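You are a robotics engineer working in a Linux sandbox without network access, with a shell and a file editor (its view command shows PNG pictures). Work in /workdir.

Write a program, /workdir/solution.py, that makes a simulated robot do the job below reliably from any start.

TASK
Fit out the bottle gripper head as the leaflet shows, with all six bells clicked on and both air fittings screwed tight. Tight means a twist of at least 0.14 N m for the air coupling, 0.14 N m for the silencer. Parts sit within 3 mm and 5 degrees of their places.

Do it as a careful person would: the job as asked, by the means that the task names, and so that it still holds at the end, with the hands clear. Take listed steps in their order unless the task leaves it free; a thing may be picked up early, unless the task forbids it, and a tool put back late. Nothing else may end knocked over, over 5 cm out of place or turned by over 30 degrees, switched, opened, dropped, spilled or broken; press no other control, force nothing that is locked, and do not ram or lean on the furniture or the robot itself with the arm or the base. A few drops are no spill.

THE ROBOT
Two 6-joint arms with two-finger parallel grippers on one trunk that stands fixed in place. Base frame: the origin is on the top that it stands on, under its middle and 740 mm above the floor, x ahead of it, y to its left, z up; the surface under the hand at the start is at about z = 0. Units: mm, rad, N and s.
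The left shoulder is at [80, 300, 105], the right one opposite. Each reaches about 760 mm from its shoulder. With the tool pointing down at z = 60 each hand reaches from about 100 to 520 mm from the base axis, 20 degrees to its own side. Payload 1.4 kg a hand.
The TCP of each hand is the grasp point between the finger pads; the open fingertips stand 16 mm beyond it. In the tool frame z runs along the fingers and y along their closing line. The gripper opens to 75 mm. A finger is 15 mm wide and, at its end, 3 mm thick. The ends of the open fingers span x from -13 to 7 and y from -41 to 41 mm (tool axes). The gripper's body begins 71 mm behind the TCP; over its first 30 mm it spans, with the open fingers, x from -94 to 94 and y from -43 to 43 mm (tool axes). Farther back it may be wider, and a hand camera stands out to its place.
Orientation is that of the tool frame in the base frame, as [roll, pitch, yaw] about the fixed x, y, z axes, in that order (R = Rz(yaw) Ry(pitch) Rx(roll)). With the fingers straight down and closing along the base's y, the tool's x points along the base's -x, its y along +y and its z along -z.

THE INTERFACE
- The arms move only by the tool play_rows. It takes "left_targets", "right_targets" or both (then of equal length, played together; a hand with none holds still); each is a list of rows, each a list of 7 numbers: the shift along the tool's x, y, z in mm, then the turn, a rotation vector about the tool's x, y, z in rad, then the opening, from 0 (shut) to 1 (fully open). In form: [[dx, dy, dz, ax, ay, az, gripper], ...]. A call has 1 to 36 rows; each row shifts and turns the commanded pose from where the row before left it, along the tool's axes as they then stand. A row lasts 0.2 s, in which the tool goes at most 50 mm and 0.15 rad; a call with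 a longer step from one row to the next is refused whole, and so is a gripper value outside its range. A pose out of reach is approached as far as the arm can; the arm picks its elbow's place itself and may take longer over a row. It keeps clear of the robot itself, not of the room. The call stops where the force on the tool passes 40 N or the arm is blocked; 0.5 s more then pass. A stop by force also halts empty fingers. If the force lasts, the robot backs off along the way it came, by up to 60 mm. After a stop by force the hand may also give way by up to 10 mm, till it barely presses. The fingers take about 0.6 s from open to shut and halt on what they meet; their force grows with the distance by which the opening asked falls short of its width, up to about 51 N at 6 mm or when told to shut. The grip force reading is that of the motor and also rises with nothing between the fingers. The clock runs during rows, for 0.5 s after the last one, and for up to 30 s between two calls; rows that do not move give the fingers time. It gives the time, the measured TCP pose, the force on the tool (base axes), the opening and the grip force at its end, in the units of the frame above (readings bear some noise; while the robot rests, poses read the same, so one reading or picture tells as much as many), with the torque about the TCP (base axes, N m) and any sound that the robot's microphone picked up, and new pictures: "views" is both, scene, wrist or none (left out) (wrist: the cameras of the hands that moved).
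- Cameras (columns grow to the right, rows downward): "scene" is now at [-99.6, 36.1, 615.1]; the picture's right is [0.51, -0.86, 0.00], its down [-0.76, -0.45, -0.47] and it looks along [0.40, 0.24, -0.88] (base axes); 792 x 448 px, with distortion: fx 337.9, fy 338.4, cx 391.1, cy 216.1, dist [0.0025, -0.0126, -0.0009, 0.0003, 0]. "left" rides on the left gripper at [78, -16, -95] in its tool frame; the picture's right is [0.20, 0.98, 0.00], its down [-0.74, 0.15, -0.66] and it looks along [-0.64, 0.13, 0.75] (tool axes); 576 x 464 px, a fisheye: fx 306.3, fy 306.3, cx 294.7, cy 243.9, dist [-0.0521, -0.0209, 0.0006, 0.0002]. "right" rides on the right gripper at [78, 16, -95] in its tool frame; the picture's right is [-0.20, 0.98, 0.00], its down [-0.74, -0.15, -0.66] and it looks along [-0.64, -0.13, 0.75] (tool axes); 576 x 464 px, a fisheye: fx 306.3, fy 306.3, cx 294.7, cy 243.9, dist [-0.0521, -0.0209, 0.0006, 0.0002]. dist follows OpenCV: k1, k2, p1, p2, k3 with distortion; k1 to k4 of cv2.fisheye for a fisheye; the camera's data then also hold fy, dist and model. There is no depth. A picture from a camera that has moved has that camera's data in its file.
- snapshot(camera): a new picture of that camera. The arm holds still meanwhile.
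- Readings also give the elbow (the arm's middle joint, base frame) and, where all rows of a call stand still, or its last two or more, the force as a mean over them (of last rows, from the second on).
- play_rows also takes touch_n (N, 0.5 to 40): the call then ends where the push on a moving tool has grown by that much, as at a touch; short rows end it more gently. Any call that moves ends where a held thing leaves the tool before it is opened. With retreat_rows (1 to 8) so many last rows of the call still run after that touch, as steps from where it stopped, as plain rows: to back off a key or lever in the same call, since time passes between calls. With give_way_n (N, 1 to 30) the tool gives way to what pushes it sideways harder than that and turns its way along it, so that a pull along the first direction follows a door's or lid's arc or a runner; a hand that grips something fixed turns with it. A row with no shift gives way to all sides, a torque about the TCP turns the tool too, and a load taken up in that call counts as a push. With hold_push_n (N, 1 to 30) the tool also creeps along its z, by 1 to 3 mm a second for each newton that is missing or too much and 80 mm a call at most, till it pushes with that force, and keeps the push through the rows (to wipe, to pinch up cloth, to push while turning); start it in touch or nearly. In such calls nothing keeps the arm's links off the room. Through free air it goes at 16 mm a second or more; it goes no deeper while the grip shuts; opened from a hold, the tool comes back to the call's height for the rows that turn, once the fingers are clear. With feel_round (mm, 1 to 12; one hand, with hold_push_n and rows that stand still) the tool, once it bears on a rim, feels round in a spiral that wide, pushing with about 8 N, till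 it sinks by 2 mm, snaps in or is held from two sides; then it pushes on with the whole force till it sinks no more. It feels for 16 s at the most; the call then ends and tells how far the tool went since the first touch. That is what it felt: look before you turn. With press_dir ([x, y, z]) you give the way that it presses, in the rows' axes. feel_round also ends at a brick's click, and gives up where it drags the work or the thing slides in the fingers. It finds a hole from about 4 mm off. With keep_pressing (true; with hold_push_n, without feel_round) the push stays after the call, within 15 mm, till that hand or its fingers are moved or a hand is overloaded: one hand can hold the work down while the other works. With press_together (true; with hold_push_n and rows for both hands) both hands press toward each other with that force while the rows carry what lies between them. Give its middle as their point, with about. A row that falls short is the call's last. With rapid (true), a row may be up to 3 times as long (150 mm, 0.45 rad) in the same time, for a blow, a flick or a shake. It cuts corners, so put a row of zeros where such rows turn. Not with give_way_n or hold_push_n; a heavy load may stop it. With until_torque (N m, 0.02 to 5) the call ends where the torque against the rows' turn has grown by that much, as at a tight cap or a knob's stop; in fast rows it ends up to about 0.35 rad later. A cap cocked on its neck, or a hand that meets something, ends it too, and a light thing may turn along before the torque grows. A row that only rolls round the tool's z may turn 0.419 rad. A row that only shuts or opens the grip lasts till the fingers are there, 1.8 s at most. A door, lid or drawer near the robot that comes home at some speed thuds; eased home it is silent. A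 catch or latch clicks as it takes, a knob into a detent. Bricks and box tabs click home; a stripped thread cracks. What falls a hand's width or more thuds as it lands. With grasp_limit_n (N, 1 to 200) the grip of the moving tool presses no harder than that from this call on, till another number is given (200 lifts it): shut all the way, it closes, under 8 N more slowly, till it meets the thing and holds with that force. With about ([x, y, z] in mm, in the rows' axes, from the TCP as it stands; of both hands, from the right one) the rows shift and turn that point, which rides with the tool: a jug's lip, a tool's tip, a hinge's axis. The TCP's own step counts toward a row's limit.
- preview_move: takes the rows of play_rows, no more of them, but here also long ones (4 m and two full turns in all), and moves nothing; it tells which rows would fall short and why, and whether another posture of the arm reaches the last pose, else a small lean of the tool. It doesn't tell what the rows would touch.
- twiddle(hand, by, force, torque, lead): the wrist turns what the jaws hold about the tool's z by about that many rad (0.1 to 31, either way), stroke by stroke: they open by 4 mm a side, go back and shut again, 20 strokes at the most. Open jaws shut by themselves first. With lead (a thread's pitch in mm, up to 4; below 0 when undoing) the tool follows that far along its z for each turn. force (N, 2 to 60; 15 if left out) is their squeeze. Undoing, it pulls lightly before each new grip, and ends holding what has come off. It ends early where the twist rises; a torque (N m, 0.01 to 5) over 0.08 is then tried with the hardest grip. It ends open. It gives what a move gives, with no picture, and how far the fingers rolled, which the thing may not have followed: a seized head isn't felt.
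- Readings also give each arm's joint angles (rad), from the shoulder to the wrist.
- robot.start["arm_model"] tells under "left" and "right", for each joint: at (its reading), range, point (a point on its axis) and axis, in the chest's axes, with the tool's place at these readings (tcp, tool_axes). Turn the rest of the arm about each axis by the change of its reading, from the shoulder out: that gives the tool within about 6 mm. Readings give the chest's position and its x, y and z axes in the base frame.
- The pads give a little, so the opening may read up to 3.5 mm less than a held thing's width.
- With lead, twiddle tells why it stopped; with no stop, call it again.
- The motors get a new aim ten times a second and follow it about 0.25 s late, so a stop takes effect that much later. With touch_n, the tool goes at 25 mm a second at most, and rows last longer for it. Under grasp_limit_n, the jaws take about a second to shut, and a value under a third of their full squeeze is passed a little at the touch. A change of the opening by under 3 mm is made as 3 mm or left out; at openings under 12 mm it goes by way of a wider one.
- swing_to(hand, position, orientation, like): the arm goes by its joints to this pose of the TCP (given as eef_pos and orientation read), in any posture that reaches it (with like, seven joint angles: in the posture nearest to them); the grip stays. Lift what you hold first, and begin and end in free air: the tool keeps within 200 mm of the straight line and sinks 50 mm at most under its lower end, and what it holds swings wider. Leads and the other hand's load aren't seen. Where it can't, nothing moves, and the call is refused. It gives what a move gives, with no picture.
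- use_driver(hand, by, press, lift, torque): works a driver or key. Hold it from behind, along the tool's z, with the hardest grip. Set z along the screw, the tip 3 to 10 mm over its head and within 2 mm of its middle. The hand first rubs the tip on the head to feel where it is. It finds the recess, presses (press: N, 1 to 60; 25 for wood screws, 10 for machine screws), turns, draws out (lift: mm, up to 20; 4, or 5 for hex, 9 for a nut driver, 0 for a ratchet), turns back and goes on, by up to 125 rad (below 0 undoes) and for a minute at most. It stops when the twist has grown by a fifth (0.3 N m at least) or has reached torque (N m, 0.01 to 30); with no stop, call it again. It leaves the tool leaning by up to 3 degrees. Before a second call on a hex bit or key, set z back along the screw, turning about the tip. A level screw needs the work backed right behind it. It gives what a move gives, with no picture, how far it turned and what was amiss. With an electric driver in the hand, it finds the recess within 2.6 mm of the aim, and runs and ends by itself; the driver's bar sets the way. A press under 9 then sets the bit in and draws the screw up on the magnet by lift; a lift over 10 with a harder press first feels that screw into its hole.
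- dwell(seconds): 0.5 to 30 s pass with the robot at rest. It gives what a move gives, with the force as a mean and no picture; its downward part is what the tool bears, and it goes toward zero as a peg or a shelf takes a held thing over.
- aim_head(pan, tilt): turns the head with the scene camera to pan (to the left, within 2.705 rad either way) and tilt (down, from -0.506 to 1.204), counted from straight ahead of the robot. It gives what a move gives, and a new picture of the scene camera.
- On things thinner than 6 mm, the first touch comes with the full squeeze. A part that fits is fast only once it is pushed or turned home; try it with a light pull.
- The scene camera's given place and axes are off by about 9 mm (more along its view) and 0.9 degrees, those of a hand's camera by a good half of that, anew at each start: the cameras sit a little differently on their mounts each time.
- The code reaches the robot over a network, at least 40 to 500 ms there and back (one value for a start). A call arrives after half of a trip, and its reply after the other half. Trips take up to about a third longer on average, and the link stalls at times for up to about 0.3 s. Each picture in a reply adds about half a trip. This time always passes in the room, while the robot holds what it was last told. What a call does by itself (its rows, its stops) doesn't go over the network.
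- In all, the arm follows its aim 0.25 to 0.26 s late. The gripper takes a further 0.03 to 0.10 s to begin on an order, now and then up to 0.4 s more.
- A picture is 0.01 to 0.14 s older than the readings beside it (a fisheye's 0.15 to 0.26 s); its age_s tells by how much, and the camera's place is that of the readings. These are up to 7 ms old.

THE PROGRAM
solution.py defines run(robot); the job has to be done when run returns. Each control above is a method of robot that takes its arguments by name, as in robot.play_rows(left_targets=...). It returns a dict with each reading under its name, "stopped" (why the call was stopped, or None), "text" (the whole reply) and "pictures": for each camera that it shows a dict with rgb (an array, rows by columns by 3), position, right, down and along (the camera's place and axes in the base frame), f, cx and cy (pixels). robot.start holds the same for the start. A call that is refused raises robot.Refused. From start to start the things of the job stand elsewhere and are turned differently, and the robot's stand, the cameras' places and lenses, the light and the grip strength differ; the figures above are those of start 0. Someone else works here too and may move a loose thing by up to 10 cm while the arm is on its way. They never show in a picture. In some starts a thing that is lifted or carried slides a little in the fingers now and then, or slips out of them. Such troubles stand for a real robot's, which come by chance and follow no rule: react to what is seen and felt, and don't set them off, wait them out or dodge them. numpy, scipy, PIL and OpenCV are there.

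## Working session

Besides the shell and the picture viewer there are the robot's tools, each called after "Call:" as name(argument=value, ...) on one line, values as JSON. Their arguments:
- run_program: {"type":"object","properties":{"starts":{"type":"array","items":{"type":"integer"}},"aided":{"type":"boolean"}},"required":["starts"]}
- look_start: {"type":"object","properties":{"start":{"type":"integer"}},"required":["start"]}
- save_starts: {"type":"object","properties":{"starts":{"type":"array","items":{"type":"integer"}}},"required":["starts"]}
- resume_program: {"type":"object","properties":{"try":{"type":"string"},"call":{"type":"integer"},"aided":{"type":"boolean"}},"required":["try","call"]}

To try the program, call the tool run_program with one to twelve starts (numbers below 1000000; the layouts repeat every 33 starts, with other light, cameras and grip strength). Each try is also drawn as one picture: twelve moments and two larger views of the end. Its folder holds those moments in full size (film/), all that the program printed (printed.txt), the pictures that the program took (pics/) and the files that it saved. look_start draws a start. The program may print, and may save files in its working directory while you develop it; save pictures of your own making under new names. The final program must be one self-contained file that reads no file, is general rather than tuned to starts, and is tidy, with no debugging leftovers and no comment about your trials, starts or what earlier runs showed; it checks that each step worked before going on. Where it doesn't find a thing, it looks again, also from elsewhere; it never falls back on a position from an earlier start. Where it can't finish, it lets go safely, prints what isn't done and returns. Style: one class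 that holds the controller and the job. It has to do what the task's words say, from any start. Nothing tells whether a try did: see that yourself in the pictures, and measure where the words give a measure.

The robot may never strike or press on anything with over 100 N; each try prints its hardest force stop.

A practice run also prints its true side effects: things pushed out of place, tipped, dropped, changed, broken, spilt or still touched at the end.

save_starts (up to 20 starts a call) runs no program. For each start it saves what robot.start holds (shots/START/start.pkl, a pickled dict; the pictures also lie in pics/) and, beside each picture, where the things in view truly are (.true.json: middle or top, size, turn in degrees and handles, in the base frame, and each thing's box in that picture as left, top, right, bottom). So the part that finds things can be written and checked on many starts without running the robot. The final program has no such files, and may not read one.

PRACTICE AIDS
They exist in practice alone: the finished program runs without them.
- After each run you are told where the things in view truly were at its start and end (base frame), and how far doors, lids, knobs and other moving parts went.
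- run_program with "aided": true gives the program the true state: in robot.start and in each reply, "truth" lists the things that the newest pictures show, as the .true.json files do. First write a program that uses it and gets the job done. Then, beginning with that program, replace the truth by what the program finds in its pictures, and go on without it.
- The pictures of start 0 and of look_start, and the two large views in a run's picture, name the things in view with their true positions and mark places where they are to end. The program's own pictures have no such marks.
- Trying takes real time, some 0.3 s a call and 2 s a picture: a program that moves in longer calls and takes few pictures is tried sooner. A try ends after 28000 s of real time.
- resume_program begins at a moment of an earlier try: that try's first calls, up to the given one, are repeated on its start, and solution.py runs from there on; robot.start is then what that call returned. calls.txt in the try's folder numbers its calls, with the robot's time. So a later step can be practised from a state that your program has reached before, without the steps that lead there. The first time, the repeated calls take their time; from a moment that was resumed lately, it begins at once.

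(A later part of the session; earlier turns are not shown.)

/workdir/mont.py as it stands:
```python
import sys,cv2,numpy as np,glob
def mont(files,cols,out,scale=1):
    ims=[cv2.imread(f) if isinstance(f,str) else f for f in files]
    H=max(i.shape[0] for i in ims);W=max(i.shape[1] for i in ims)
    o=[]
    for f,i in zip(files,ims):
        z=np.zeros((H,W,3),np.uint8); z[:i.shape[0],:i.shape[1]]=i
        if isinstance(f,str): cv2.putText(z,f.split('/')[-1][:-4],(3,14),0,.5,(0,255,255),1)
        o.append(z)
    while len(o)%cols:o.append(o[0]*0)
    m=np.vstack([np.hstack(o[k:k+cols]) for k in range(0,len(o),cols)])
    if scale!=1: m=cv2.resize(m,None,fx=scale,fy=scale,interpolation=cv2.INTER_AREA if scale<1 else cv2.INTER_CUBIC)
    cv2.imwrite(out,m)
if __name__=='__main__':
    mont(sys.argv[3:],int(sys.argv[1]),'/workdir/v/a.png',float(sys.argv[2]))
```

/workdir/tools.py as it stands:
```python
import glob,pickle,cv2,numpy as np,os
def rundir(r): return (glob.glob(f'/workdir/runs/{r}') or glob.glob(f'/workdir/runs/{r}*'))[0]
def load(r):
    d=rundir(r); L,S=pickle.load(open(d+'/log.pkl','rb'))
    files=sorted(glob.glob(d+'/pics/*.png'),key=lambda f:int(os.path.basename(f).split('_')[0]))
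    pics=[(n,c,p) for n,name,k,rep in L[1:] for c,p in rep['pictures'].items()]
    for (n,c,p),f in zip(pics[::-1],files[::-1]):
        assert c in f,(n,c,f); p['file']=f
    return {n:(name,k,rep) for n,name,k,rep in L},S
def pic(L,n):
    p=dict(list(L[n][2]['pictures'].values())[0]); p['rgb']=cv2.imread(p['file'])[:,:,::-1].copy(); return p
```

Call:
run_program(starts=[100,101,102,103,104,105,106,107,108,109,110,111])

```text
start 100: the program ran to its end; ended at 1156 s after 641 calls; force stops 0; side effects: none; picture: runs/027_start100/film.png
truly, at the start (base frame, mm): centring pin middle [556.0, -590.0, 18.0], turned 35.0 degrees; rubber sleeve middle [380.0, -454.0, 17.0], turned 28.0 degrees; centring pin middle [291.0, -453.0, 18.0], turned 137.0 degrees; rubber sleeve middle [471.0, -615.0, 17.0], turned -130.0 degrees; centring pin middle [219.0, -745.0, 18.0], turned -55.0 degrees; rubber sleeve middle [38.0, -501.0, 17.0], turned -117.0 degrees; centring pin middle [399.0, -317.0, 18.0], turned 161.0 degrees; rubber sleeve middle [63.0, -594.0, 17.0], turned -27.0 degrees; centring pin middle [438.0, -525.0, 18.0], turned -66.0 degrees; rubber sleeve middle [285.0, -538.0, 17.0], turned -135.0 degrees; centring pin middle [434.0, -712.0, 18.0], turned -4.0 degrees; rubber sleeve middle [168.0, -280.0, 17.0], turned 64.0 degrees; guide bell middle [601.0, -28.0, 25.0], turned -31.0 degrees; guide bell middle [251.0, 180.0, 25.0], turned 89.0 degrees; guide bell middle [158.0, -60.0, 25.0], turned -93.0 degrees; guide bell middle [420.0, -223.0, 25.0], turned -88.0 degrees
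truly, at the end (base frame, mm): rubber sleeve middle [347.0, -332.0, 56.0], turned 53.0 degrees; rubber sleeve middle [264.0, -333.0, 56.0], turned -120.0 degrees; centring pin middle [264.0, -168.0, 52.0], turned 36.0 degrees; rubber sleeve middle [264.0, -168.0, 56.0], turned 27.0 degrees; rubber sleeve middle [346.0, -250.0, 56.0], turned 71.0 degrees; rubber sleeve middle [346.0, -167.0, 56.0], turned -68.0 degrees; centring pin middle [264.0, -250.0, 52.0], turned 25.0 degrees; rubber sleeve middle [264.0, -250.0, 56.0], turned -5.0 degrees; guide bell middle [264.0, -333.0, 71.0], turned -45.0 degrees; guide bell middle [264.0, -250.0, 71.0], turned 14.0 degrees; guide bell middle [346.0, -250.0, 71.0], turned -138.0 degrees; guide bell middle [346.0, -167.0, 71.0], turned -73.0 degrees; guide bell middle [264.0, -168.0, 71.0], turned -180.0 degrees; guide bell middle [346.0, -332.0, 71.0], turned -69.0 degrees; air coupling middle [305.0, -104.0, 62.0], turned 36.0 degrees; silencer middle [305.0, -396.0, 63.0], turned 163.0 degrees
[641] 0 mishaps; The head is fitted out.

start 101: the program ran to its end; ended at 1361 s after 660 calls; force stops 0; side effects: none; picture: runs/027_start101/film.png
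truly, at the start (base frame, mm): centring pin middle [139.0, 236.0, 18.0], turned -26.0 degrees; rubber sleeve middle [211.0, 300.0, 17.0], turned 108.0 degrees; centring pin middle [614.0, -23.0, 18.0], turned -163.0 degrees; rubber sleeve middle [414.0, 198.0, 17.0], turned 172.0 degrees; centring pin middle [565.0, -90.0, 18.0], turned -170.0 degrees; rubber sleeve middle [80.0, -96.0, 17.0], turned -129.0 degrees; centring pin middle [416.0, -35.0, 18.0], turned 72.0 degrees; rubber sleeve middle [520.0, -9.0, 17.0], turned -37.0 degrees; centring pin middle [396.0, -182.0, 18.0], turned -9.0 degrees; rubber sleeve middle [230.0, -69.0, 17.0], turned -124.0 degrees; centring pin middle [89.0, 2.0, 18.0], turned 35.0 degrees; rubber sleeve middle [312.0, -47.0, 17.0], turned 62.0 degrees; guide bell middle [309.0, 504.0, 25.0], turned 14.0 degrees; guide bell middle [411.0, 473.0, 25.0], turned -102.0 degrees; guide bell middle [547.0, 556.0, 25.0], turned 144.0 degrees; guide bell middle [152.0, 636.0, 25.0], turned 20.0 degrees
truly, at the end (base frame, mm): rubber sleeve middle [263.0, 333.0, 56.0], turned 75.0 degrees; rubber sleeve middle [346.0, 250.0, 56.0], turned -167.0 degrees; centring pin middle [264.0, 250.0, 52.0], turned -63.0 degrees; rubber sleeve middle [264.0, 250.0, 56.0], turned -18.0 degrees; rubber sleeve middle [264.0, 167.0, 56.0], turned -12.0 degrees; centring pin middle [264.0, 168.0, 52.0], turned 35.0 degrees; rubber sleeve middle [347.0, 167.0, 56.0], turned -73.0 degrees; rubber sleeve middle [347.0, 332.0, 56.0], turned 131.0 degrees; guide bell middle [264.0, 168.0, 71.0], turned -61.0 degrees; guide bell middle [346.0, 167.0, 71.0], turned -162.0 degrees; guide bell middle [264.0, 333.0, 71.0], turned 159.0 degrees; guide bell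 middle [346.0, 250.0, 71.0], turned -55.0 degrees; guide bell middle [346.0, 333.0, 71.0], turned 45.0 degrees; guide bell middle [264.0, 250.0, 71.0], turned 92.0 degrees; air coupling middle [305.0, 396.0, 62.0], turned -164.0 degrees; silencer middle [305.0, 104.0, 63.0], turned 65.0 degrees
[660] 0 mishaps; The head is fitted out.

start 102: the program ran to its end; ended at 1016 s after 628 calls; force stops 0; side effects: none; picture: runs/027_start102/film.png
truly, at the start (base frame, mm): centring pin middle [226.0, -556.0, 18.0], turned -33.0 degrees; rubber sleeve middle [112.0, -147.0, 17.0], turned -50.0 degrees; centring pin middle [417.0, -532.0, 18.0], turned -5.0 degrees; rubber sleeve middle [277.0, -460.0, 17.0], turned 0.0 degrees; centring pin middle [386.0, -244.0, 18.0], turned -90.0 degrees; rubber sleeve middle [339.0, -344.0, 17.0], turned -84.0 degrees; centring pin middle [482.0, -155.0, 18.0], turned -24.0 degrees; centring pin middle [548.0, -344.0, 18.0], turned 21.0 degrees; rubber sleeve middle [404.0, -76.0, 17.0], turned 142.0 degrees; centring pin middle [418.0, -318.0, 18.0], turned -161.0 degrees; rubber sleeve middle [509.0, -250.0, 17.0], turned 58.0 degrees; guide bell middle [291.0, 213.0, 25.0], turned 119.0 degrees; guide bell middle [475.0, 428.0, 25.0], turned 40.0 degrees; guide bell middle [226.0, 480.0, 25.0], turned -139.0 degrees; guide bell middle [103.0, 163.0, 25.0], turned -87.0 degrees; guide bell middle [463.0, 157.0, 25.0], turned -163.0 degrees
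truly, at the end (base frame, mm): rubber sleeve middle [264.0, -50.0, 56.0], turned -21.0 degrees; rubber sleeve middle [347.0, -50.0, 56.0], turned 56.0 degrees; centring pin middle [264.0, -50.0, 52.0], turned 15.0 degrees; rubber sleeve middle [346.0, -133.0, 56.0], turned -65.0 degrees; centring pin middle [264.0, 33.0, 52.0], turned 6.0 degrees; rubber sleeve middle [263.0, -133.0, 56.0], turned 93.0 degrees; centring pin middle [264.0, -132.0, 52.0], turned 66.0 degrees; rubber sleeve middle [347.0, 33.0, 56.0], turned 153.0 degrees; rubber sleeve middle [263.0, 33.0, 56.0], turned 99.0 degrees; guide bell middle [264.0, -50.0, 71.0], turned 74.0 degrees; guide bell middle [346.0, -133.0, 71.0], turned -35.0 degrees; guide bell middle [346.0, -50.0, 71.0], turned 131.0 degrees; guide bell middle [346.0, 33.0, 71.0], turned -133.0 degrees; guide bell middle [264.0, -133.0, 71.0], turned 152.0 degrees; guide bell middle [264.0, 32.0, 71.0], turned 94.0 degrees; air coupling middle [305.0, 96.0, 62.0], turned -38.0 degrees
[628] 0 mishaps; The head is fitted out.

start 103: the program ran to its end; ended at 1165 s after 631 calls; force stops 0; side effects: none; picture: runs/027_start103/film.png
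truly, at the start (base frame, mm): centring pin middle [309.0, -378.0, 18.0], turned -137.0 degrees; rubber sleeve middle [135.0, -231.0, 17.0], turned 1.0 degrees; centring pin middle [151.0, -109.0, 18.0], turned 92.0 degrees; rubber sleeve middle [513.0, -543.0, 17.0], turned -97.0 degrees; centring pin middle [377.0, -429.0, 18.0], turned 96.0 degrees; rubber sleeve middle [388.0, -542.0, 17.0], turned 15.0 degrees; centring pin middle [480.0, -420.0, 18.0], turned -40.0 degrees; rubber sleeve middle [489.0, -94.0, 17.0], turned 169.0 degrees; centring pin middle [409.0, -53.0, 18.0], turned 142.0 degrees; rubber sleeve middle [269.0, -455.0, 17.0], turned 119.0 degrees; centring pin middle [322.0, -285.0, 18.0], turned -7.0 degrees; rubber sleeve middle [144.0, -450.0, 17.0], turned -83.0 degrees; guide bell middle [320.0, 173.0, 25.0], turned -22.0 degrees; guide bell middle [121.0, -15.0, 25.0], turned 90.0 degrees; guide bell middle [507.0, 394.0, 25.0], turned 48.0 degrees; guide bell middle [116.0, 126.0, 25.0], turned -96.0 degrees
truly, at the end (base frame, mm): rubber sleeve middle [264.0, -132.0, 56.0], turned -81.0 degrees; centring pin middle [264.0, -51.0, 52.0], turned 94.0 degrees; rubber sleeve middle [264.0, -51.0, 56.0], turned 2.0 degrees; centring pin middle [264.0, 33.0, 52.0], turned -174.0 degrees; rubber sleeve middle [264.0, 33.0, 56.0], turned 93.0 degrees; centring pin middle [347.0, -50.0, 52.0], turned 5.0 degrees; rubber sleeve middle [347.0, -133.0, 56.0], turned -153.0 degrees; centring pin middle [264.0, -132.0, 52.0], turned 112.0 degrees; rubber sleeve middle [347.0, 32.0, 56.0], turned -153.0 degrees; rubber sleeve middle [347.0, -50.0, 56.0], turned 46.0 degrees; guide bell middle [346.0, -133.0, 71.0], turned -51.0 degrees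; guide bell middle [264.0, 33.0, 71.0], turned 90.0 degrees; guide bell middle [264.0, -133.0, 71.0], turned -12.0 degrees; guide bell middle [346.0, 33.0, 71.0], turned -141.0 degrees; guide bell middle [264.0, -50.0, 71.0], turned -143.0 degrees; guide bell middle [346.0, -50.0, 71.0], turned 124.0 degrees
[631] 0 mishaps; The head is fitted out.

start 104: the program ran to its end; ended at 1294 s after 700 calls; force stops 0; side effects: none; picture: runs/027_start104/film.png
truly, at the start (base frame, mm): centring pin middle [217.0, -167.0, 18.0], turned -124.0 degrees; rubber sleeve middle [171.0, 92.0, 17.0], turned -107.0 degrees; centring pin middle [457.0, -11.0, 18.0], turned 122.0 degrees; rubber sleeve middle [330.0, -441.0, 17.0], turned 121.0 degrees; centring pin middle [342.0, -328.0, 18.0], turned -24.0 degrees; rubber sleeve middle [654.0, -252.0, 17.0], turned -176.0 degrees; centring pin middle [354.0, -222.0, 18.0], turned -21.0 degrees; rubber sleeve middle [248.0, -249.0, 17.0], turned 153.0 degrees; centring pin middle [445.0, -307.0, 18.0], turned -124.0 degrees; rubber sleeve middle [478.0, -163.0, 17.0], turned -95.0 degrees; centring pin middle [364.0, -128.0, 18.0], turned -150.0 degrees; rubber sleeve middle [468.0, -389.0, 17.0], turned 96.0 degrees; guide bell middle [463.0, 381.0, 25.0], turned -48.0 degrees; guide bell middle [95.0, 112.0, 25.0], turned 81.0 degrees; guide bell middle [274.0, 424.0, 25.0], turned -103.0 degrees; guide bell middle [424.0, 118.0, 25.0], turned 129.0 degrees
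truly, at the end (base frame, mm): rubber sleeve middle [347.0, -32.0, 56.0], turned -90.0 degrees; centring pin middle [263.0, -32.0, 52.0], turned 92.0 degrees; rubber sleeve middle [346.0, 51.0, 56.0], turned -154.0 degrees; centring pin middle [264.0, 133.0, 52.0], turned 51.0 degrees; rubber sleeve middle [264.0, -32.0, 56.0], turned -126.0 degrees; rubber sleeve middle [264.0, 50.0, 56.0], turned -150.0 degrees; rubber sleeve middle [346.0, 133.0, 56.0], turned -65.0 degrees; centring pin middle [263.0, 50.0, 52.0], turned -106.0 degrees; rubber sleeve middle [265.0, 133.0, 56.0], turned 153.0 degrees; guide bell middle [264.0, -33.0, 71.0], turned -108.0 degrees; guide bell middle [346.0, 50.0, 71.0], turned 21.0 degrees; guide bell middle [346.0, -33.0, 71.0], turned -178.0 degrees; guide bell middle [346.0, 133.0, 71.0], turned 173.0 degrees; guide bell middle [264.0, 50.0, 71.0], turned -75.0 degrees; guide bell middle [264.0, 132.0, 71.0], turned -124.0 degrees; air coupling middle [305.0, 196.0, 62.0], turned -49.0 degrees
[700] 1 mishaps; The head is fitted out.

start 105: the program ran to its end; ended at 1120 s after 662 calls; force stops 0; side effects: none; picture: runs/027_start105/film.png
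truly, at the start (base frame, mm): centring pin middle [281.0, -260.0, 18.0], turned 99.0 degrees; rubber sleeve middle [127.0, -36.0, 17.0], turned 22.0 degrees; centring pin middle [354.0, -128.0, 18.0], turned 168.0 degrees; rubber sleeve middle [488.0, -81.0, 17.0], turned -81.0 degrees; centring pin middle [131.0, -199.0, 18.0], turned 105.0 degrees; rubber sleeve middle [362.0, -397.0, 17.0], turned -106.0 degrees; centring pin middle [500.0, -11.0, 18.0], turned 147.0 degrees; rubber sleeve middle [465.0, -431.0, 17.0], turned -5.0 degrees; centring pin middle [430.0, -251.0, 18.0], turned 50.0 degrees; rubber sleeve middle [577.0, -202.0, 17.0], turned -69.0 degrees; centring pin middle [180.0, -428.0, 18.0], turned 148.0 degrees; rubber sleeve middle [540.0, -309.0, 17.0], turned 123.0 degrees; guide bell middle [163.0, 127.0, 25.0], turned -163.0 degrees; guide bell middle [160.0, 219.0, 25.0], turned -147.0 degrees; guide bell middle [277.0, 580.0, 25.0], turned 61.0 degrees; guide bell middle [296.0, 442.0, 25.0], turned 76.0 degrees
truly, at the end (base frame, mm): centring pin middle [346.0, 51.0, 52.0], turned 159.0 degrees; rubber sleeve middle [346.0, 50.0, 56.0], turned -10.0 degrees; centring pin middle [264.0, -32.0, 52.0], turned -58.0 degrees; rubber sleeve middle [346.0, 132.0, 56.0], turned -65.0 degrees; centring pin middle [347.0, -33.0, 52.0], turned -60.0 degrees; rubber sleeve middle [264.0, 50.0, 56.0], turned -34.0 degrees; rubber sleeve middle [347.0, -33.0, 56.0], turned 52.0 degrees; centring pin middle [264.0, 133.0, 52.0], turned 111.0 degrees; rubber sleeve middle [264.0, -32.0, 56.0], turned -27.0 degrees; centring pin middle [264.0, 50.0, 52.0], turned -61.0 degrees; rubber sleeve middle [264.0, 133.0, 56.0], turned 166.0 degrees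; guide bell middle [346.0, 50.0, 71.0], turned 167.0 degrees; guide bell middle [264.0, 132.0, 71.0], turned -163.0 degrees; guide bell middle [346.0, 132.0, 71.0], turned -13.0 degrees; guide bell middle [264.0, -33.0, 71.0], turned 1.0 degrees; guide bell middle [346.0, -33.0, 71.0], turned 64.0 degrees
[662] 0 mishaps; The head is fitted out.

start 106: the program ran to its end; ended at 1714 s after 751 calls; force stops 0; side effects: neck bell on the floor; picture: runs/027_start106/film.png
truly, at the start (base frame, mm): centring pin middle [680.0, -212.0, 18.0], turned 25.0 degrees; rubber sleeve middle [786.0, -412.0, 17.0], turned 66.0 degrees; centring pin middle [366.0, -328.0, 18.0], turned 107.0 degrees; rubber sleeve middle [532.0, -377.0, 17.0], turned -119.0 degrees; centring pin middle [283.0, -402.0, 18.0], turned 178.0 degrees; rubber sleeve middle [486.0, -490.0, 17.0], turned -32.0 degrees; centring pin middle [393.0, -494.0, 18.0], turned 112.0 degrees; rubber sleeve middle [626.0, -410.0, 17.0], turned 38.0 degrees; centring pin middle [452.0, -49.0, 18.0], turned 116.0 degrees; rubber sleeve middle [593.0, -101.0, 17.0], turned 136.0 degrees; centring pin middle [727.0, -151.0, 18.0], turned -163.0 degrees; rubber sleeve middle [585.0, -321.0, 17.0], turned 139.0 degrees; guide bell middle [129.0, -25.0, 25.0], turned -28.0 degrees; guide bell middle [270.0, 26.0, 25.0], turned -122.0 degrees; guide bell middle [47.0, 153.0, 25.0], turned -156.0 degrees; guide bell middle [-82.0, -52.0, 25.0], turned -73.0 degrees
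truly, at the end (base frame, mm): centring pin middle [364.0, -202.0, 52.0], turned 41.0 degrees; rubber sleeve middle [305.0, -145.0, 56.0], turned 119.0 degrees; rubber sleeve middle [422.0, -145.0, 56.0], turned -48.0 degrees; rubber sleeve middle [480.0, -202.0, 56.0], turned -7.0 degrees; rubber sleeve middle [363.0, -203.0, 56.0], turned 62.0 degrees; centring pin middle [422.0, -260.0, 52.0], turned 101.0 degrees; rubber sleeve middle [422.0, -260.0, 56.0], turned 138.0 degrees; rubber sleeve middle [363.0, -86.0, 56.0], turned 178.0 degrees; guide bell middle [305.0, -144.0, 71.0], turned 2.0 degrees; guide bell middle [480.0, -202.0, 71.0], turned -168.0 degrees; guide bell middle [47.0, 153.0, 25.0], turned -156.0 degrees; guide bell middle [363.0, -86.0, 71.0], turned -4.0 degrees; guide bell middle [422.0, -144.0, 71.0], turned -83.0 degrees; air coupling middle [153.0, 277.0, 14.0], turned 7.0 degrees; silencer middle [346.0, 280.0, 14.0], turned -57.0 degrees
[752] 13 mishaps; ution.py", line 2179, in f
    if _LOG[-1][3]['time'] > _CAP or _MISHAPS[0] > _MOST: raise _Cap('cap')
                                                          ^^^^^^^^^^^^^^^^^
<run_path>._Cap: cap

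start 107: the program ran to its end; ended at 1415 s after 640 calls; force stops 0; side effects: none; picture: runs/027_start107/film.png
truly, at the start (base frame, mm): centring pin middle [164.0, -174.0, 18.0], turned -31.0 degrees; rubber sleeve middle [462.0, 134.0, 17.0], turned 165.0 degrees; centring pin middle [127.0, -94.0, 18.0], turned -32.0 degrees; rubber sleeve middle [354.0, -35.0, 17.0], turned -64.0 degrees; centring pin middle [265.0, -47.0, 18.0], turned 90.0 degrees; rubber sleeve middle [274.0, 26.0, 17.0], turned 121.0 degrees; centring pin middle [391.0, 52.0, 18.0], turned -88.0 degrees; rubber sleeve middle [369.0, -209.0, 17.0], turned 54.0 degrees; centring pin middle [523.0, -224.0, 18.0], turned -82.0 degrees; rubber sleeve middle [480.0, 32.0, 17.0], turned 95.0 degrees; centring pin middle [596.0, -26.0, 18.0], turned -135.0 degrees; rubber sleeve middle [134.0, 101.0, 17.0], turned -79.0 degrees; guide bell middle [446.0, 463.0, 25.0], turned 43.0 degrees; guide bell middle [119.0, 646.0, 25.0], turned 111.0 degrees; guide bell middle [575.0, 590.0, 25.0], turned 102.0 degrees; guide bell middle [448.0, 313.0, 25.0], turned -23.0 degrees
truly, at the end (base frame, mm): centring pin middle [264.0, 250.0, 52.0], turned 60.0 degrees; rubber sleeve middle [346.0, 167.0, 56.0], turned -180.0 degrees; rubber sleeve middle [347.0, 332.0, 56.0], turned 2.0 degrees; centring pin middle [264.0, 168.0, 52.0], turned 106.0 degrees; rubber sleeve middle [347.0, 250.0, 56.0], turned 164.0 degrees; rubber sleeve middle [264.0, 333.0, 56.0], turned -133.0 degrees; rubber sleeve middle [264.0, 168.0, 56.0], turned 127.0 degrees; centring pin middle [264.0, 332.0, 52.0], turned -32.0 degrees; rubber sleeve middle [264.0, 250.0, 56.0], turned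 -18.0 degrees; guide bell middle [346.0, 168.0, 71.0], turned -2.0 degrees; guide bell middle [264.0, 250.0, 71.0], turned 3.0 degrees; guide bell middle [346.0, 332.0, 71.0], turned 51.0 degrees; guide bell middle [586.0, 519.0, 27.0], turned 8.0 degrees; guide bell middle [346.0, 250.0, 71.0], turned -19.0 degrees; guide bell middle [264.0, 167.0, 71.0], turned -29.0 degrees; air coupling middle [317.0, 539.0, 14.0], turned -138.0 degrees
[640] 3 mishaps; Not done: bell, coupling, silencer

start 108: the program ran to its end; ended at 1120 s after 662 calls; force stops 0; side effects: none; picture: runs/027_start108/film.png
truly, at the start (base frame, mm): centring pin middle [259.0, -623.0, 18.0], turned 145.0 degrees; rubber sleeve middle [149.0, -406.0, 17.0], turned -110.0 degrees; centring pin middle [417.0, -437.0, 18.0], turned 112.0 degrees; rubber sleeve middle [486.0, -388.0, 17.0], turned 129.0 degrees; centring pin middle [397.0, -646.0, 18.0], turned -8.0 degrees; rubber sleeve middle [308.0, -548.0, 17.0], turned 176.0 degrees; centring pin middle [447.0, -243.0, 18.0], turned 175.0 degrees; rubber sleeve middle [608.0, -606.0, 17.0], turned 164.0 degrees; centring pin middle [254.0, -481.0, 18.0], turned -86.0 degrees; rubber sleeve middle [114.0, -190.0, 17.0], turned -169.0 degrees; centring pin middle [520.0, -529.0, 18.0], turned -92.0 degrees; rubber sleeve middle [72.0, -582.0, 17.0], turned 26.0 degrees; guide bell middle [116.0, -112.0, 25.0], turned 5.0 degrees; guide bell middle [157.0, 257.0, 25.0], turned -178.0 degrees; guide bell middle [110.0, 13.0, 25.0], turned 163.0 degrees; guide bell middle [534.0, 157.0, 25.0], turned -106.0 degrees
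truly, at the end (base frame, mm): rubber sleeve middle [264.0, -200.0, 56.0], turned -103.0 degrees; rubber sleeve middle [346.0, -199.0, 56.0], turned 148.0 degrees; centring pin middle [264.0, -199.0, 52.0], turned 51.0 degrees; rubber sleeve middle [346.0, -118.0, 56.0], turned -109.0 degrees; rubber sleeve middle [264.0, -283.0, 56.0], turned 174.0 degrees; centring pin middle [264.0, -117.0, 52.0], turned 4.0 degrees; rubber sleeve middle [264.0, -118.0, 56.0], turned 123.0 degrees; rubber sleeve middle [346.0, -282.0, 56.0], turned 109.0 degrees; guide bell middle [346.0, -118.0, 71.0], turned -11.0 degrees; guide bell middle [264.0, -283.0, 71.0], turned 46.0 degrees; guide bell middle [346.0, -200.0, 71.0], turned 58.0 degrees; guide bell middle [264.0, -200.0, 71.0], turned -167.0 degrees; guide bell middle [346.0, -282.0, 71.0], turned 13.0 degrees; guide bell middle [264.0, -118.0, 71.0], turned 103.0 degrees; air coupling middle [305.0, -54.0, 62.0], turned -72.0 degrees; silencer middle [305.0, -346.0, 63.0], turned 165.0 degrees
[662] 0 mishaps; The head is fitted out.

start 109: the program ran to its end; ended at 1309 s after 649 calls; force stops 0; side effects: none; picture: runs/027_start109/film.png
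truly, at the start (base frame, mm): centring pin middle [160.0, -115.0, 18.0], turned -145.0 degrees; rubber sleeve middle [336.0, -274.0, 17.0], turned 39.0 degrees; centring pin middle [280.0, -439.0, 18.0], turned 91.0 degrees; rubber sleeve middle [410.0, -430.0, 17.0], turned 154.0 degrees; centring pin middle [238.0, -310.0, 18.0], turned -9.0 degrees; rubber sleeve middle [435.0, -293.0, 17.0], turned -90.0 degrees; centring pin middle [378.0, -510.0, 18.0], turned 125.0 degrees; rubber sleeve middle [582.0, -307.0, 17.0], turned 171.0 degrees; centring pin middle [477.0, -202.0, 18.0], turned -171.0 degrees; rubber sleeve middle [124.0, -219.0, 17.0], turned -137.0 degrees; centring pin middle [415.0, 19.0, 18.0], turned 100.0 degrees; rubber sleeve middle [654.0, -355.0, 17.0], turned -115.0 degrees; guide bell middle [206.0, 187.0, 25.0], turned -66.0 degrees; guide bell middle [425.0, 359.0, 25.0], turned 66.0 degrees; guide bell middle [241.0, 307.0, 25.0], turned 12.0 degrees; guide bell middle [348.0, 170.0, 25.0], turned -1.0 degrees
truly, at the end (base frame, mm): centring pin middle [264.0, -133.0, 52.0], turned -130.0 degrees; rubber sleeve middle [346.0, 33.0, 56.0], turned 72.0 degrees; centring pin middle [264.0, 33.0, 52.0], turned -179.0 degrees; rubber sleeve middle [346.0, -51.0, 56.0], turned -149.0 degrees; centring pin middle [264.0, -50.0, 52.0], turned 81.0 degrees; rubber sleeve middle [264.0, 32.0, 56.0], turned -39.0 degrees; rubber sleeve middle [347.0, -133.0, 56.0], turned -146.0 degrees; centring pin middle [346.0, 33.0, 52.0], turned -141.0 degrees; rubber sleeve middle [264.0, -49.0, 56.0], turned 120.0 degrees; centring pin middle [347.0, -50.0, 52.0], turned 84.0 degrees; rubber sleeve middle [263.0, -133.0, 56.0], turned -38.0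 degrees; guide bell middle [346.0, 33.0, 71.0], turned -95.0 degrees; guide bell middle [346.0, -50.0, 71.0], turned 6.0 degrees; guide bell middle [264.0, 33.0, 71.0], turned -63.0 degrees; guide bell middle [264.0, -50.0, 71.0], turned -1.0 degrees; guide bell middle [346.0, -133.0, 71.0], turned 40.0 degrees
[649] 1 mishaps; The head is fitted out.

start 110: the program ran to its end; ended at 1311 s after 787 calls; force stops 0; side effects: none; picture: runs/027_start110/film.png
truly, at the start (base frame, mm): centring pin middle [330.0, -209.0, 18.0], turned -176.0 degrees; rubber sleeve middle [486.0, -423.0, 17.0], turned 61.0 degrees; centring pin middle [408.0, -57.0, 18.0], turned 86.0 degrees; rubber sleeve middle [235.0, -204.0, 17.0], turned 54.0 degrees; centring pin middle [393.0, -213.0, 18.0], turned 172.0 degrees; rubber sleeve middle [103.0, -436.0, 17.0], turned -12.0 degrees; centring pin middle [459.0, -164.0, 18.0], turned -31.0 degrees; rubber sleeve middle [252.0, -303.0, 17.0], turned 63.0 degrees; centring pin middle [562.0, -251.0, 18.0], turned 82.0 degrees; rubber sleeve middle [324.0, -383.0, 17.0], turned -95.0 degrees; centring pin middle [390.0, 11.0, 18.0], turned 51.0 degrees; rubber sleeve middle [454.0, -274.0, 17.0], turned -104.0 degrees; guide bell middle [512.0, 288.0, 25.0], turned 151.0 degrees; guide bell middle [635.0, 321.0, 25.0], turned -175.0 degrees; guide bell middle [170.0, 205.0, 25.0], turned -89.0 degrees; guide bell middle [473.0, 24.0, 25.0], turned -3.0 degrees
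truly, at the end (base frame, mm): rubber sleeve middle [347.0, 82.0, 56.0], turned 114.0 degrees; centring pin middle [264.0, 0.0, 52.0], turned 127.0 degrees; rubber sleeve middle [346.0, -84.0, 56.0], turned 91.0 degrees; rubber sleeve middle [264.0, -83.0, 56.0], turned 36.0 degrees; centring pin middle [264.0, 83.0, 52.0], turned 14.0 degrees; rubber sleeve middle [264.0, 0.0, 56.0], turned 126.0 degrees; rubber sleeve middle [346.0, 0.0, 56.0], turned -38.0 degrees; centring pin middle [264.0, -82.0, 52.0], turned 96.0 degrees; rubber sleeve middle [264.0, 82.0, 56.0], turned -49.0 degrees; guide bell middle [346.0, -83.0, 71.0], turned 91.0 degrees; guide bell middle [264.0, 0.0, 71.0], turned 125.0 degrees; guide bell middle [346.0, 83.0, 71.0], turned -74.0 degrees; guide bell middle [264.0, 83.0, 71.0], turned 77.0 degrees; guide bell middle [346.0, 0.0, 71.0], turned -157.0 degrees; guide bell middle [264.0, -82.0, 71.0], turned -155.0 degrees; air coupling middle [305.0, 146.0, 62.0], turned 105.0 degrees
[787] 3 mishaps; The head is fitted out.

start 111: the program ran to its end; ended at 1037 s after 620 calls; force stops 0; side effects: none; picture: runs/027_start111/film.png
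truly, at the start (base frame, mm): centring pin middle [236.0, -328.0, 18.0], turned -178.0 degrees; rubber sleeve middle [139.0, -448.0, 17.0], turned -136.0 degrees; centring pin middle [333.0, -618.0, 18.0], turned 158.0 degrees; rubber sleeve middle [419.0, -380.0, 17.0], turned -178.0 degrees; centring pin middle [254.0, -668.0, 18.0], turned -81.0 degrees; rubber sleeve middle [175.0, -324.0, 17.0], turned 9.0 degrees; centring pin middle [308.0, -355.0, 18.0], turned -62.0 degrees; rubber sleeve middle [365.0, -485.0, 17.0], turned -172.0 degrees; centring pin middle [421.0, -548.0, 18.0], turned 161.0 degrees; rubber sleeve middle [438.0, -628.0, 17.0], turned -39.0 degrees; centring pin middle [495.0, -376.0, 18.0], turned 141.0 degrees; rubber sleeve middle [521.0, -464.0, 17.0], turned -161.0 degrees; guide bell middle [198.0, -111.0, 25.0], turned -52.0 degrees; guide bell middle [378.0, 387.0, 25.0], turned 152.0 degrees; guide bell middle [179.0, 221.0, 25.0], turned -155.0 degrees; guide bell middle [475.0, 190.0, 25.0], turned 47.0 degrees
truly, at the end (base frame, mm): rubber sleeve middle [264.0, -68.0, 56.0], turned 7.0 degrees; centring pin middle [263.0, -67.0, 52.0], turned -111.0 degrees; rubber sleeve middle [346.0, -68.0, 56.0], turned -139.0 degrees; rubber sleeve middle [346.0, -232.0, 56.0], turned -54.0 degrees; centring pin middle [346.0, -232.0, 52.0], turned -32.0 degrees; rubber sleeve middle [346.0, -150.0, 56.0], turned -125.0 degrees; rubber sleeve middle [264.0, -233.0, 56.0], turned 5.0 degrees; centring pin middle [264.0, -150.0, 52.0], turned -178.0 degrees; rubber sleeve middle [264.0, -150.0, 56.0], turned -119.0 degrees; guide bell middle [346.0, -150.0, 71.0], turned -36.0 degrees; guide bell middle [264.0, -150.0, 71.0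], turned 77.0 degrees; guide bell middle [264.0, -232.0, 71.0], turned 85.0 degrees; guide bell middle [264.0, -68.0, 71.0], turned 2.0 degrees; guide bell middle [346.0, -67.0, 71.0], turned -102.0 degrees; guide bell middle [346.0, -232.0, 71.0], turned 70.0 degrees; air coupling middle [305.0, -4.0, 62.0], turned 48.0 degrees
[620] 0 mishaps; The head is fitted out.
```

```bash
cd /workdir; for s in 104 106 107 109 110; do echo == $s; grep -E '!!|no plan|heard' runs/027_start$s/say.txt | cut -c1-170; done; awk -F'[][]' '$2>=380' runs/027_start107/say.txt | cut -c1-170 | grep -vE 'off \[|grooves' | head -70
```

```text
== 104
[254] !! Trying again: a sleeve does not sit in its place
[700] !! The head is fitted out.
== 106
[67] !! Trying again: a move was stopped: stopped in row 4 (right hand): the held thing left the tool; the commanded pose is now the measured one
[457] !! Trying again: the robot is in its own way
[468] !! Trying again: the robot is in its own way
[482] !! Trying again: the robot is in its own way
[495] !! Trying again: the robot is in its own way
[516] heard: thud
[516] !! Trying again: a swing was stopped: stopped in row 10 (right hand): the held thing left the tool; the commanded pose is now the measured one
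[518] heard: thud, thud
[577] !! Trying again: the robot is in its own way
[611] !! Trying again: the robot is in its own way
[638] !! Trying again: the robot is in its own way
[665] !! Trying again: the robot is in its own way
[693] !! Trying again: the robot is in its own way
[722] !! Trying again: the robot is in its own way
[751] !! Trying again: the robot is in its own way
[752] !! Traceback (most recent call last):
== 107
[258] !! Trying again: a move was stopped: stopped in row 4 (right hand): the held thing left the tool; the commanded pose is now the measured one
[275] heard: thud
[275] !! Trying again: a move was stopped: stopped in row 5 (right hand): the held thing left the tool; the commanded pose is now the measured one
[491] !! Trying again: a move was stopped: stopped in row 7 (left hand): the held thing left the tool; the commanded pose is now the measured one
[640] !! Not done: bell, coupling, silencer
== 109
[281] heard: thud
[281] !! Trying again: a swing was stopped: stopped in row 11 (right hand): the held thing left the tool; the commanded pose is now the measured one
[649] !! The head is fitted out.
== 110
[92] !! Trying again: a move was stopped: stopped in row 6 (right hand): the held thing left the tool; the commanded pose is now the measured one
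[319] !! Trying again: a move was stopped: stopped in row 6 (right hand): the held thing left the tool; the commanded pose is now the measured one
[654] heard: thud
[654] !! Trying again: a swing was stopped: stopped in row 5 (right hand): the held thing left the tool; the commanded pose is now the measured one
[787] !! The head is fitted out.
[381]   grip 51.9 53.8 [-0.04  0.39 -0.03]
[386]   plate [-0.3  -0.66  0.37]
[386]   held [0.68, 0.74] [ 0.69 -0.36 -1.82  0.11 -0.68 -0.04]
[395]   sits (0.85, array([-0.67, -0.18,  0.36, -0.04,  0.16,  0.  ]))
[395] bell left cost -7.2 [448. 306.   1.] 0 -> [41.26  0.    0.  ] lean 9 w 53.0 t 814.0
[399]   pick (0.92, array([-0.36, -0.4 ,  0.04]), 0)
[402]   grip 52.6 53.9 [ 0.67 -0.11  1.06]
[407]   plate [-0.29 -0.56  0.16]
[407]   held [0.66, 0.69] [-0.25 -0.01  1.08  0.06 -1.32 -0.01]
[417]   sits (0.83, array([-0.65, -0.34, -0.05, -0.26,  0.34, -0.  ]))
[417] bell left cost -7.1 [118. 639.  -1.] 0 -> [41.26 82.52  0.  ] lean 9 w 53.0 t 847.2
[421]   pick (0.87, array([-1.01, -1.21,  2.28]), 0)
[424]   grip 52.6 53.8 [-1.17 -0.4   1.18]
[429]   plate [ 0.08 -0.11  0.34]
[429]   held [0.72, 0.75] [-0.89 -0.08 -0.44  0.19  0.08 -0.03]
[438]   sits (0.83, array([-0.36, -0.15, -0.27, -0.1 ,  0.24,  0.  ]))
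[438] bell left cost -6.1 [203. 459.  -1.] 0 -> [-41.26 -82.52   0.  ] lean 9 w 53.0 t 883.8
[442]   pick (0.89, array([-0.13, -0.1 ,  1.09]), 0)
[445]   grip 53.0 54.0 [-0.65 -0.51 -0.17]
[450]   plate [-0.52 -0.21  0.22]
[450]   held [0.66, 0.73] [ 0.78 -0.37 -2.24 -0.01 -0.54 -0.01]
[459]   sits (0.95, array([-0.23,  0.1 ,  0.32,  0.06,  0.1 ,  0.  ]))
[459] bell left cost -2.8 [393. 687.  -0.] 0 -> [-41.26   0.     0.  ] lean 20 w 53.0 t 916.8
[463]   pick (0.94, array([-3.49, -0.39,  1.47]), 0)
[467]   grip 53.0 54.1 [-1.8   0.38 -1.57]
[472]   plate [ 0.02  0.58 -0.07]
[472]   held [0.71, 0.75] [ 2.94 -0.24  2.43 -0.31 -0.17  0.11]
[481]   sits (0.9, array([-0.48, -0.22,  0.35, -0.1 ,  0.03, -0.  ]))
[481] bell left cost 5.7 [574. 586.  -0.] 0 -> [240. 603.  42.] lean 38 w 53.0 t 957.4
[485]   pick (0.95, array([-1.33, -0.6 ,  1.21]), 0)
[489]   grip 51.9 54.0 [-0.7   0.68  0.79]
[491] stopped: stopped in row 7 (left hand): the held thing left the tool; the commanded pose is now the measured one
[491] !! Trying again: a move was stopped: stopped in row 7 (left hand): the held thing left the tool; the commanded pose is now the measured one
[499]   tumbled bell None (0.94, array([581., 539.,  28.]), 89)
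[499] bell left cost 6.4 [581. 539.  28.] 89 -> [190. 629.  36.] lean 23 w 53.0 t 989.3
[502]   pick (0.43, array([ 0.85, -2.01, -0.74]), 89)
[502] bell left cost 6.8 [588. 488.  27.] 90 -> [180. 641.  36.] lean 25 w 53.0 t 998.7
[506]   pick (0.61, array([ 0.12, -0.75,  1.02]), 90)
[506] bell left cost 6.0 [581. 537.  28.] 89 -> [191. 628.  35.] lean 24 w 53.0 t 1010.1
[510]   pick (0.37, array([ 0.23,  1.21, -1.48]), 89)
[510] bell left cost 6.0 [588. 488.  27.] 89 -> [189. 630.  34.] lean 23 w 53.0 t 1021.1
[514]   pick (0.59, array([ 0.31, -1.06,  0.86]), 90)
[514] bell left cost 6.8 [581. 537.  28.] 89 -> [180. 641.  36.] lean 24 w 53.0 t 1032.4
[518]   pick (0.48, array([-0.17, -0.23, -0.34]), 89)
[518] bell left cost 6.6 [588. 487.  27.] 90 -> [182. 640.  35.] lean 23 w 53.0 t 1044.0
[522]   pick (0.61, array([ 0.24, -0.7 ,  0.67]), 90)
[522] bell left cost 6.1 [581. 536.  28.] 89 -> [190. 629.  35.] lean 23 w 53.0 t 1056.0
[526]   pick (0.44, array([ 0.11, -0.33, -0.02]), 89)
[526] bell left cost 6.6 [588. 487.  28.] 89 -> [189. 629.  36.] lean 24 w 53.0 t 1067.4
[530]   pick (0.54, array([-0.03,  0.18,  0.04]), 90)
[530] bell left cost 5.8 [588. 488.  27.] 90 -> [190. 630.  35.] lean 24 w 53.0 t 1079.3
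[534]   pick (0.54, array([ 0.16, -0.44,  0.43]), 90)
[534] bell left cost 6.0 [588. 488.  27.] 90 -> [189. 630.  35.] lean 26 w 53.0 t 1092.0
[538]   pick (0.53, array([ 0.22, -0.86,  1.8 ]), 89)
[538] bell left cost 5.8 [588. 488.  28.] 89 -> [191. 629.  34.] lean 24 w 53.0 t 1103.7
[542]   pick (0.55, array([ 0.  , -0.78, -0.15]), 89)
[542] bell left cost 6.3 [581. 537.  28.] 90 -> [182. 640.  34.] lean 25 w 53.0 t 1116.0
[546]   pick (0.46, array([-0.18, -0.24, -0.12]), 89)
[546] bell left cost 6.1 [588. 487.  28.] 89 -> [189. 630.  35.] lean 23 w 53.0 t 1127.4
[550]   pick (0.54, array([ 0.4 , -0.07, -0.12]), 90)
[550] bell left cost 6.4 [588. 488.  27.] 89 -> [190. 630.  34.] lean 21 w 53.0 t 1140.1
[554]   pick (0.52, array([ 0.16, -0.65,  0.58]), 89)
[554] bell left cost 6.1 [588. 488.  27.] 89 -> [191. 629.  34.] lean 23 w 53.0 t 1152.0
[558]   pick (0.54, array([-0.31,  0.  ,  0.3 ]), 90)
[558] bell left cost 6.8 [588. 488.  27.] 90 -> [180. 641.  36.] lean 27 w 53.0 t 1163.9
[562]   pick (0.54, array([-0.18, -0.74,  1.53]), 89)
[562] bell left cost 6.5 [588. 488.  28.] 89 -> [190. 630.  35.] lean 22 w 53.0 t 1176.1
[566]   pick (0.5, array([ 0.84, -0.63, -0.1 ]), 89)
[566] bell left cost 6.7 [588. 488.  27.] 89 -> [189. 630.  36.] lean 23 w 53.0 t 1188.3
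[570]   pick (0.58, array([-0.3 , -1.09,  0.77]), 89)
```

```bash
cd /workdir && awk -F'[][]' '$2>=496 && $2<=515' runs/027_start107/say.txt | cut -c1-170; ls runs/027_start107/fit05[0-1]* runs/027_start107/fit049*; cat crop.py | head -30
```

```text
[499]   tumbled bell None (0.94, array([581., 539.,  28.]), 89)
[499] bell left cost 6.4 [581. 539.  28.] 89 -> [190. 629.  36.] lean 23 w 53.0 t 989.3
[502]   pick (0.43, array([ 0.85, -2.01, -0.74]), 89)
[502] bell left cost 6.8 [588. 488.  27.] 90 -> [180. 641.  36.] lean 25 w 53.0 t 998.7
[506]   pick (0.61, array([ 0.12, -0.75,  1.02]), 90)
[506]   grooves [ 1.25 32.31]
[506] bell left cost 6.0 [581. 537.  28.] 89 -> [191. 628.  35.] lean 24 w 53.0 t 1010.1
[510]   pick (0.37, array([ 0.23,  1.21, -1.48]), 89)
[510] bell left cost 6.0 [588. 488.  27.] 89 -> [189. 630.  34.] lean 23 w 53.0 t 1021.1
[514]   pick (0.59, array([ 0.31, -1.06,  0.86]), 90)
[514]   grooves [ 1.88 26.65]
[514] bell left cost 6.8 [581. 537.  28.] 89 -> [180. 641.  36.] lean 24 w 53.0 t 1032.4
runs/027_start107/fit0499.jpg
runs/027_start107/fit0502.jpg
runs/027_start107/fit0506.jpg
runs/027_start107/fit0510.jpg
runs/027_start107/fit0514.jpg
runs/027_start107/fit0518.jpg
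import sys,os
from tools import *
from mont import mont
run=rundir(sys.argv[1]); cols=int(sys.argv[2]); mode=sys.argv[3]; L,_=load(sys.argv[1])
ims=[]
for n in sys.argv[4:]:
    raw=n.endswith('r'); n=int(n.rstrip('r'))
    f=f'{run}/fit{n:04d}.jpg'
    im=cv2.imread(f) if os.path.exists(f) and not raw else cv2.resize(pic(L,n)['rgb'][:,:,::-1],None,fx=2,fy=2,interpolation=cv2.INTER_CUBIC)
    if mode=='c': im=im[200:600,370:770].copy()
    elif mode=='m': im=cv2.resize(im[60:760,200:960],None,fx=.6,fy=.6,interpolation=cv2.INTER_AREA)
    else: im=cv2.resize(im,None,fx=.5,fy=.5,interpolation=cv2.INTER_AREA)
    cv2.putText(im,str(n),(3,16),0,.6,(0,255,255),2); ims.append(im)
mont(ims,cols,'/workdir/v/a.png')
```

```bash
cd /workdir && awk -F'[][]' '$2>=440 && $2<=670' runs/027_start106/say.txt | cut -c1-190 | grep -vE 'off \[|grooves' | head -90
```

```text
[450]   sits (0.9, array([-0.25,  0.65,  0.37, -0.06, -0.12,  0.  ]))
[452] bell right cost 5.1 [ 44. 144.   0.] 0 -> [-41.26 -82.52   0.  ] lean 11 w 53.0 t 832.5
[456]   pick (0.93, array([-0.33, -0.08,  0.72]), 0)
[457] !! Trying again: the robot is in its own way
[463] bell right cost 7.6 [ 44. 144.   1.] 0 -> [-41.26 -82.52   0.  ] lean 29 w 53.0 t 856.5
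[466]   pick (1.0, array([ 2.09, -0.24, -0.18]), 0)
[468] !! Trying again: the robot is in its own way
[478] bell left cost 8.4 [ 46. 148.  -0.] 0 -> [180.  51.  44.] lean 0 w 53.0 t 896.6
[481]   pick (0.95, array([-1.47, -2.85,  1.68]), 0)
[482] !! Trying again: the robot is in its own way
[490] bell left cost 12.3 [ 47. 144.   1.] 0 -> [161.  70.  44.] lean 9 w 53.0 t 921.7
[494]   pick (0.96, array([-2.19,  0.32,  0.2 ]), 0)
[495] !! Trying again: the robot is in its own way
[505] bell right cost 13.9 [-82. -62.  -1.] 0 -> [ 379. -393.   42.] lean 35 w 53.0 t 960.2
[509]   pick (0.91, array([ 0.81, -0.76,  2.97]), 0)
[512]   grip 53.1 59.9 [-1.05 -0.01  0.83]
[516] stopped: stopped in row 10 (right hand): the held thing left the tool; the commanded pose is now the measured one
[516] heard: thud
[516] !! Trying again: a swing was stopped: stopped in row 10 (right hand): the held thing left the tool; the commanded pose is now the measured one
[518] heard: thud, thud
[522] search [ 220. -394.   20.] 2.0 {'bell': 1}
[523] search [ 221. -443.   20.] 2.0 {'bell': 1}
[525] search [ 643. -612.   20.] 0.5 {'bell': 1}
[527] search [1011. -336.   20.] 0.5 {'bell': 1}
[527] search [-58. 123.  20.] 0.5 {'bell': 1}
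[528] search [ 592. -414.   20.] 0.5 {'bell': 1}
[530] search [ 939. -460.   20.] 0.5 {'bell': 1}
[530] search [ 985. -212.   20.] 0.5 {'bell': 1}
[530] search [ 841. -560.   20.] 0.5 {'bell': 1}
[532] search [ 620. -785.   20.] 0.5 {'bell': 1}
[534] search [211. 448.  20.] 0.5 {'bell': 1}
[537] search [-230.   -3.   20.] 0.5 {'bell': 1}
[539] search [810. -41.  20.] 0.5 {'bell': 1}
[540] search [810. -41.  20.] 0.5 {'bell': 1}
[544] search [1085. -310.   20.] 0.5 {'bell': 1}
[544] search [ 937. -361.   20.] 0.5 {'bell': 1}
[544] search [ 743. -660.   20.] 0.5 {'bell': 1}
[546] search [137. 373.  20.] 0.5 {'bell': 1}
[549] search [1037. -409.   20.] 0.5 {'bell': 1}
[549] search [ 614. -241.   20.] 0.5 {'bell': 1}
[553] search [ 936. -262.   20.] 0.5 {'bell': 1}
[555] search [388. 128.  20.] 0.5 {'bell': 1}
[558] search [ 890. -510.   20.] 0.5 {'bell': 1}
[558] search [ 960. -138.   20.] 0.5 {'bell': 1}
[558] search [1035. -261.   20.] 0.5 {'bell': 1}
[558] search [ 365. -151.   70.] 0.5 {'bell': 1}
[561] search [ 15. 247.  20.] 0.5 {'bell': 1}
[563] search [ 888. -411.   20.] 0.5 {'bell': 1}
[565] search [637. -67.  20.] 0.5 {'bell': 1}
[567] search [ 424. -208.   70.] 0.5 {'bell': 1}
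[571]   sits (0.11, array([-2.39,  1.06,  2.18, -1.36, -3.08,  0.  ]))
[573]   sits (0.07, array([-2.86,  0.14, -3.7 ,  0.47, -4.15, -0.02]))
[573] bell right cost 18.9 [ 46. 143.   1.] 0 -> [-41.26 -82.52   0.  ] lean 0 w 53.0 t 1191.7
[576]   pick (0.93, array([-2.66,  1.14,  0.09]), 0)
[577] !! Trying again: the robot is in its own way
[587] search [-34. 197.  20.] 2.0 {'bell': 1}
[588] search [-10. 222.  20.] 2.0 {'bell': 1}
[593] search [165. 101.  20.] 2.0 {'bell': 1}
[594] search [165. 101.  20.] 2.0 {'bell': 1}
[598] search [ 90. 174.  20.] 0.5 {'bell': 1}
[604]   sits (0.1, array([ 1.99,  4.37, -7.6 , -4.88,  1.57, -0.01]))
[606]   sits (0.16, array([-5.69, -1.32, -2.64,  0.6 , -2.45, -0.  ]))
[607] bell left cost 24.9 [ 46. 145.   1.] 0 -> [179.  85.  44.] lean 11 w 53.0 t 1309.1
[610]   pick (0.97, array([-2.88,  1.02,  1.18]), 0)
[611] !! Trying again: the robot is in its own way
[619] search [-58. 123.  20.] 2.0 {'bell': 1}
[620] search [165. 150.  20.] 2.0 {'bell': 1}
[622] search [-34. 197.  20.] 0.5 {'bell': 1}
[624] search [114. 249.  20.] 0.5 {'bell': 1}
[631]   sits (0.18, array([ -2.09,   0.19, -28.42,   1.09,  -2.85,  -0.01]))
[633]   sits (0.12, array([-2.76, -0.51, -8.7 , -0.35, -0.53, -0.  ]))
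[634] bell left cost 30.6 [ 44. 144.   3.] 0 -> [161.  70.  44.] lean 9 w 53.0 t 1378.7
[637]   pick (0.99, array([ 3.67,  0.31, -0.87]), 0)
[638] !! Trying again: the robot is in its own way
[646] search [-58. 172.  20.] 2.0 {'bell': 1}
[647] search [140. 125.  20.] 2.0 {'bell': 1}
[650] search [-59. 222.  20.] 2.0 {'bell': 1}
[652] search [114. 249.  20.] 0.5 {'bell': 1}
[658]   sits (0.12, array([ -3.28,  -2.16, -19.81,   3.43,  -6.13,  -0.06]))
[660]   sits (0.16, array([-4.62, -3.68, -1.6 ,  1.75, -1.17, -0.  ]))
[661] bell left cost 34.1 [ 46. 143.   1.] 0 -> [180.  51.  44.] lean 0 w 53.0 t 1458.6
[664]   pick (1.0, array([-2.01,  1.66,  0.48]), 0)
[665] !! Trying again: the robot is in its own way
```

```bash
cd /workdir && rm -f v/a.png; python3 crop.py 027_start107 3 m 499 502 502r 506 510 506r
```

```text
(no output)
```

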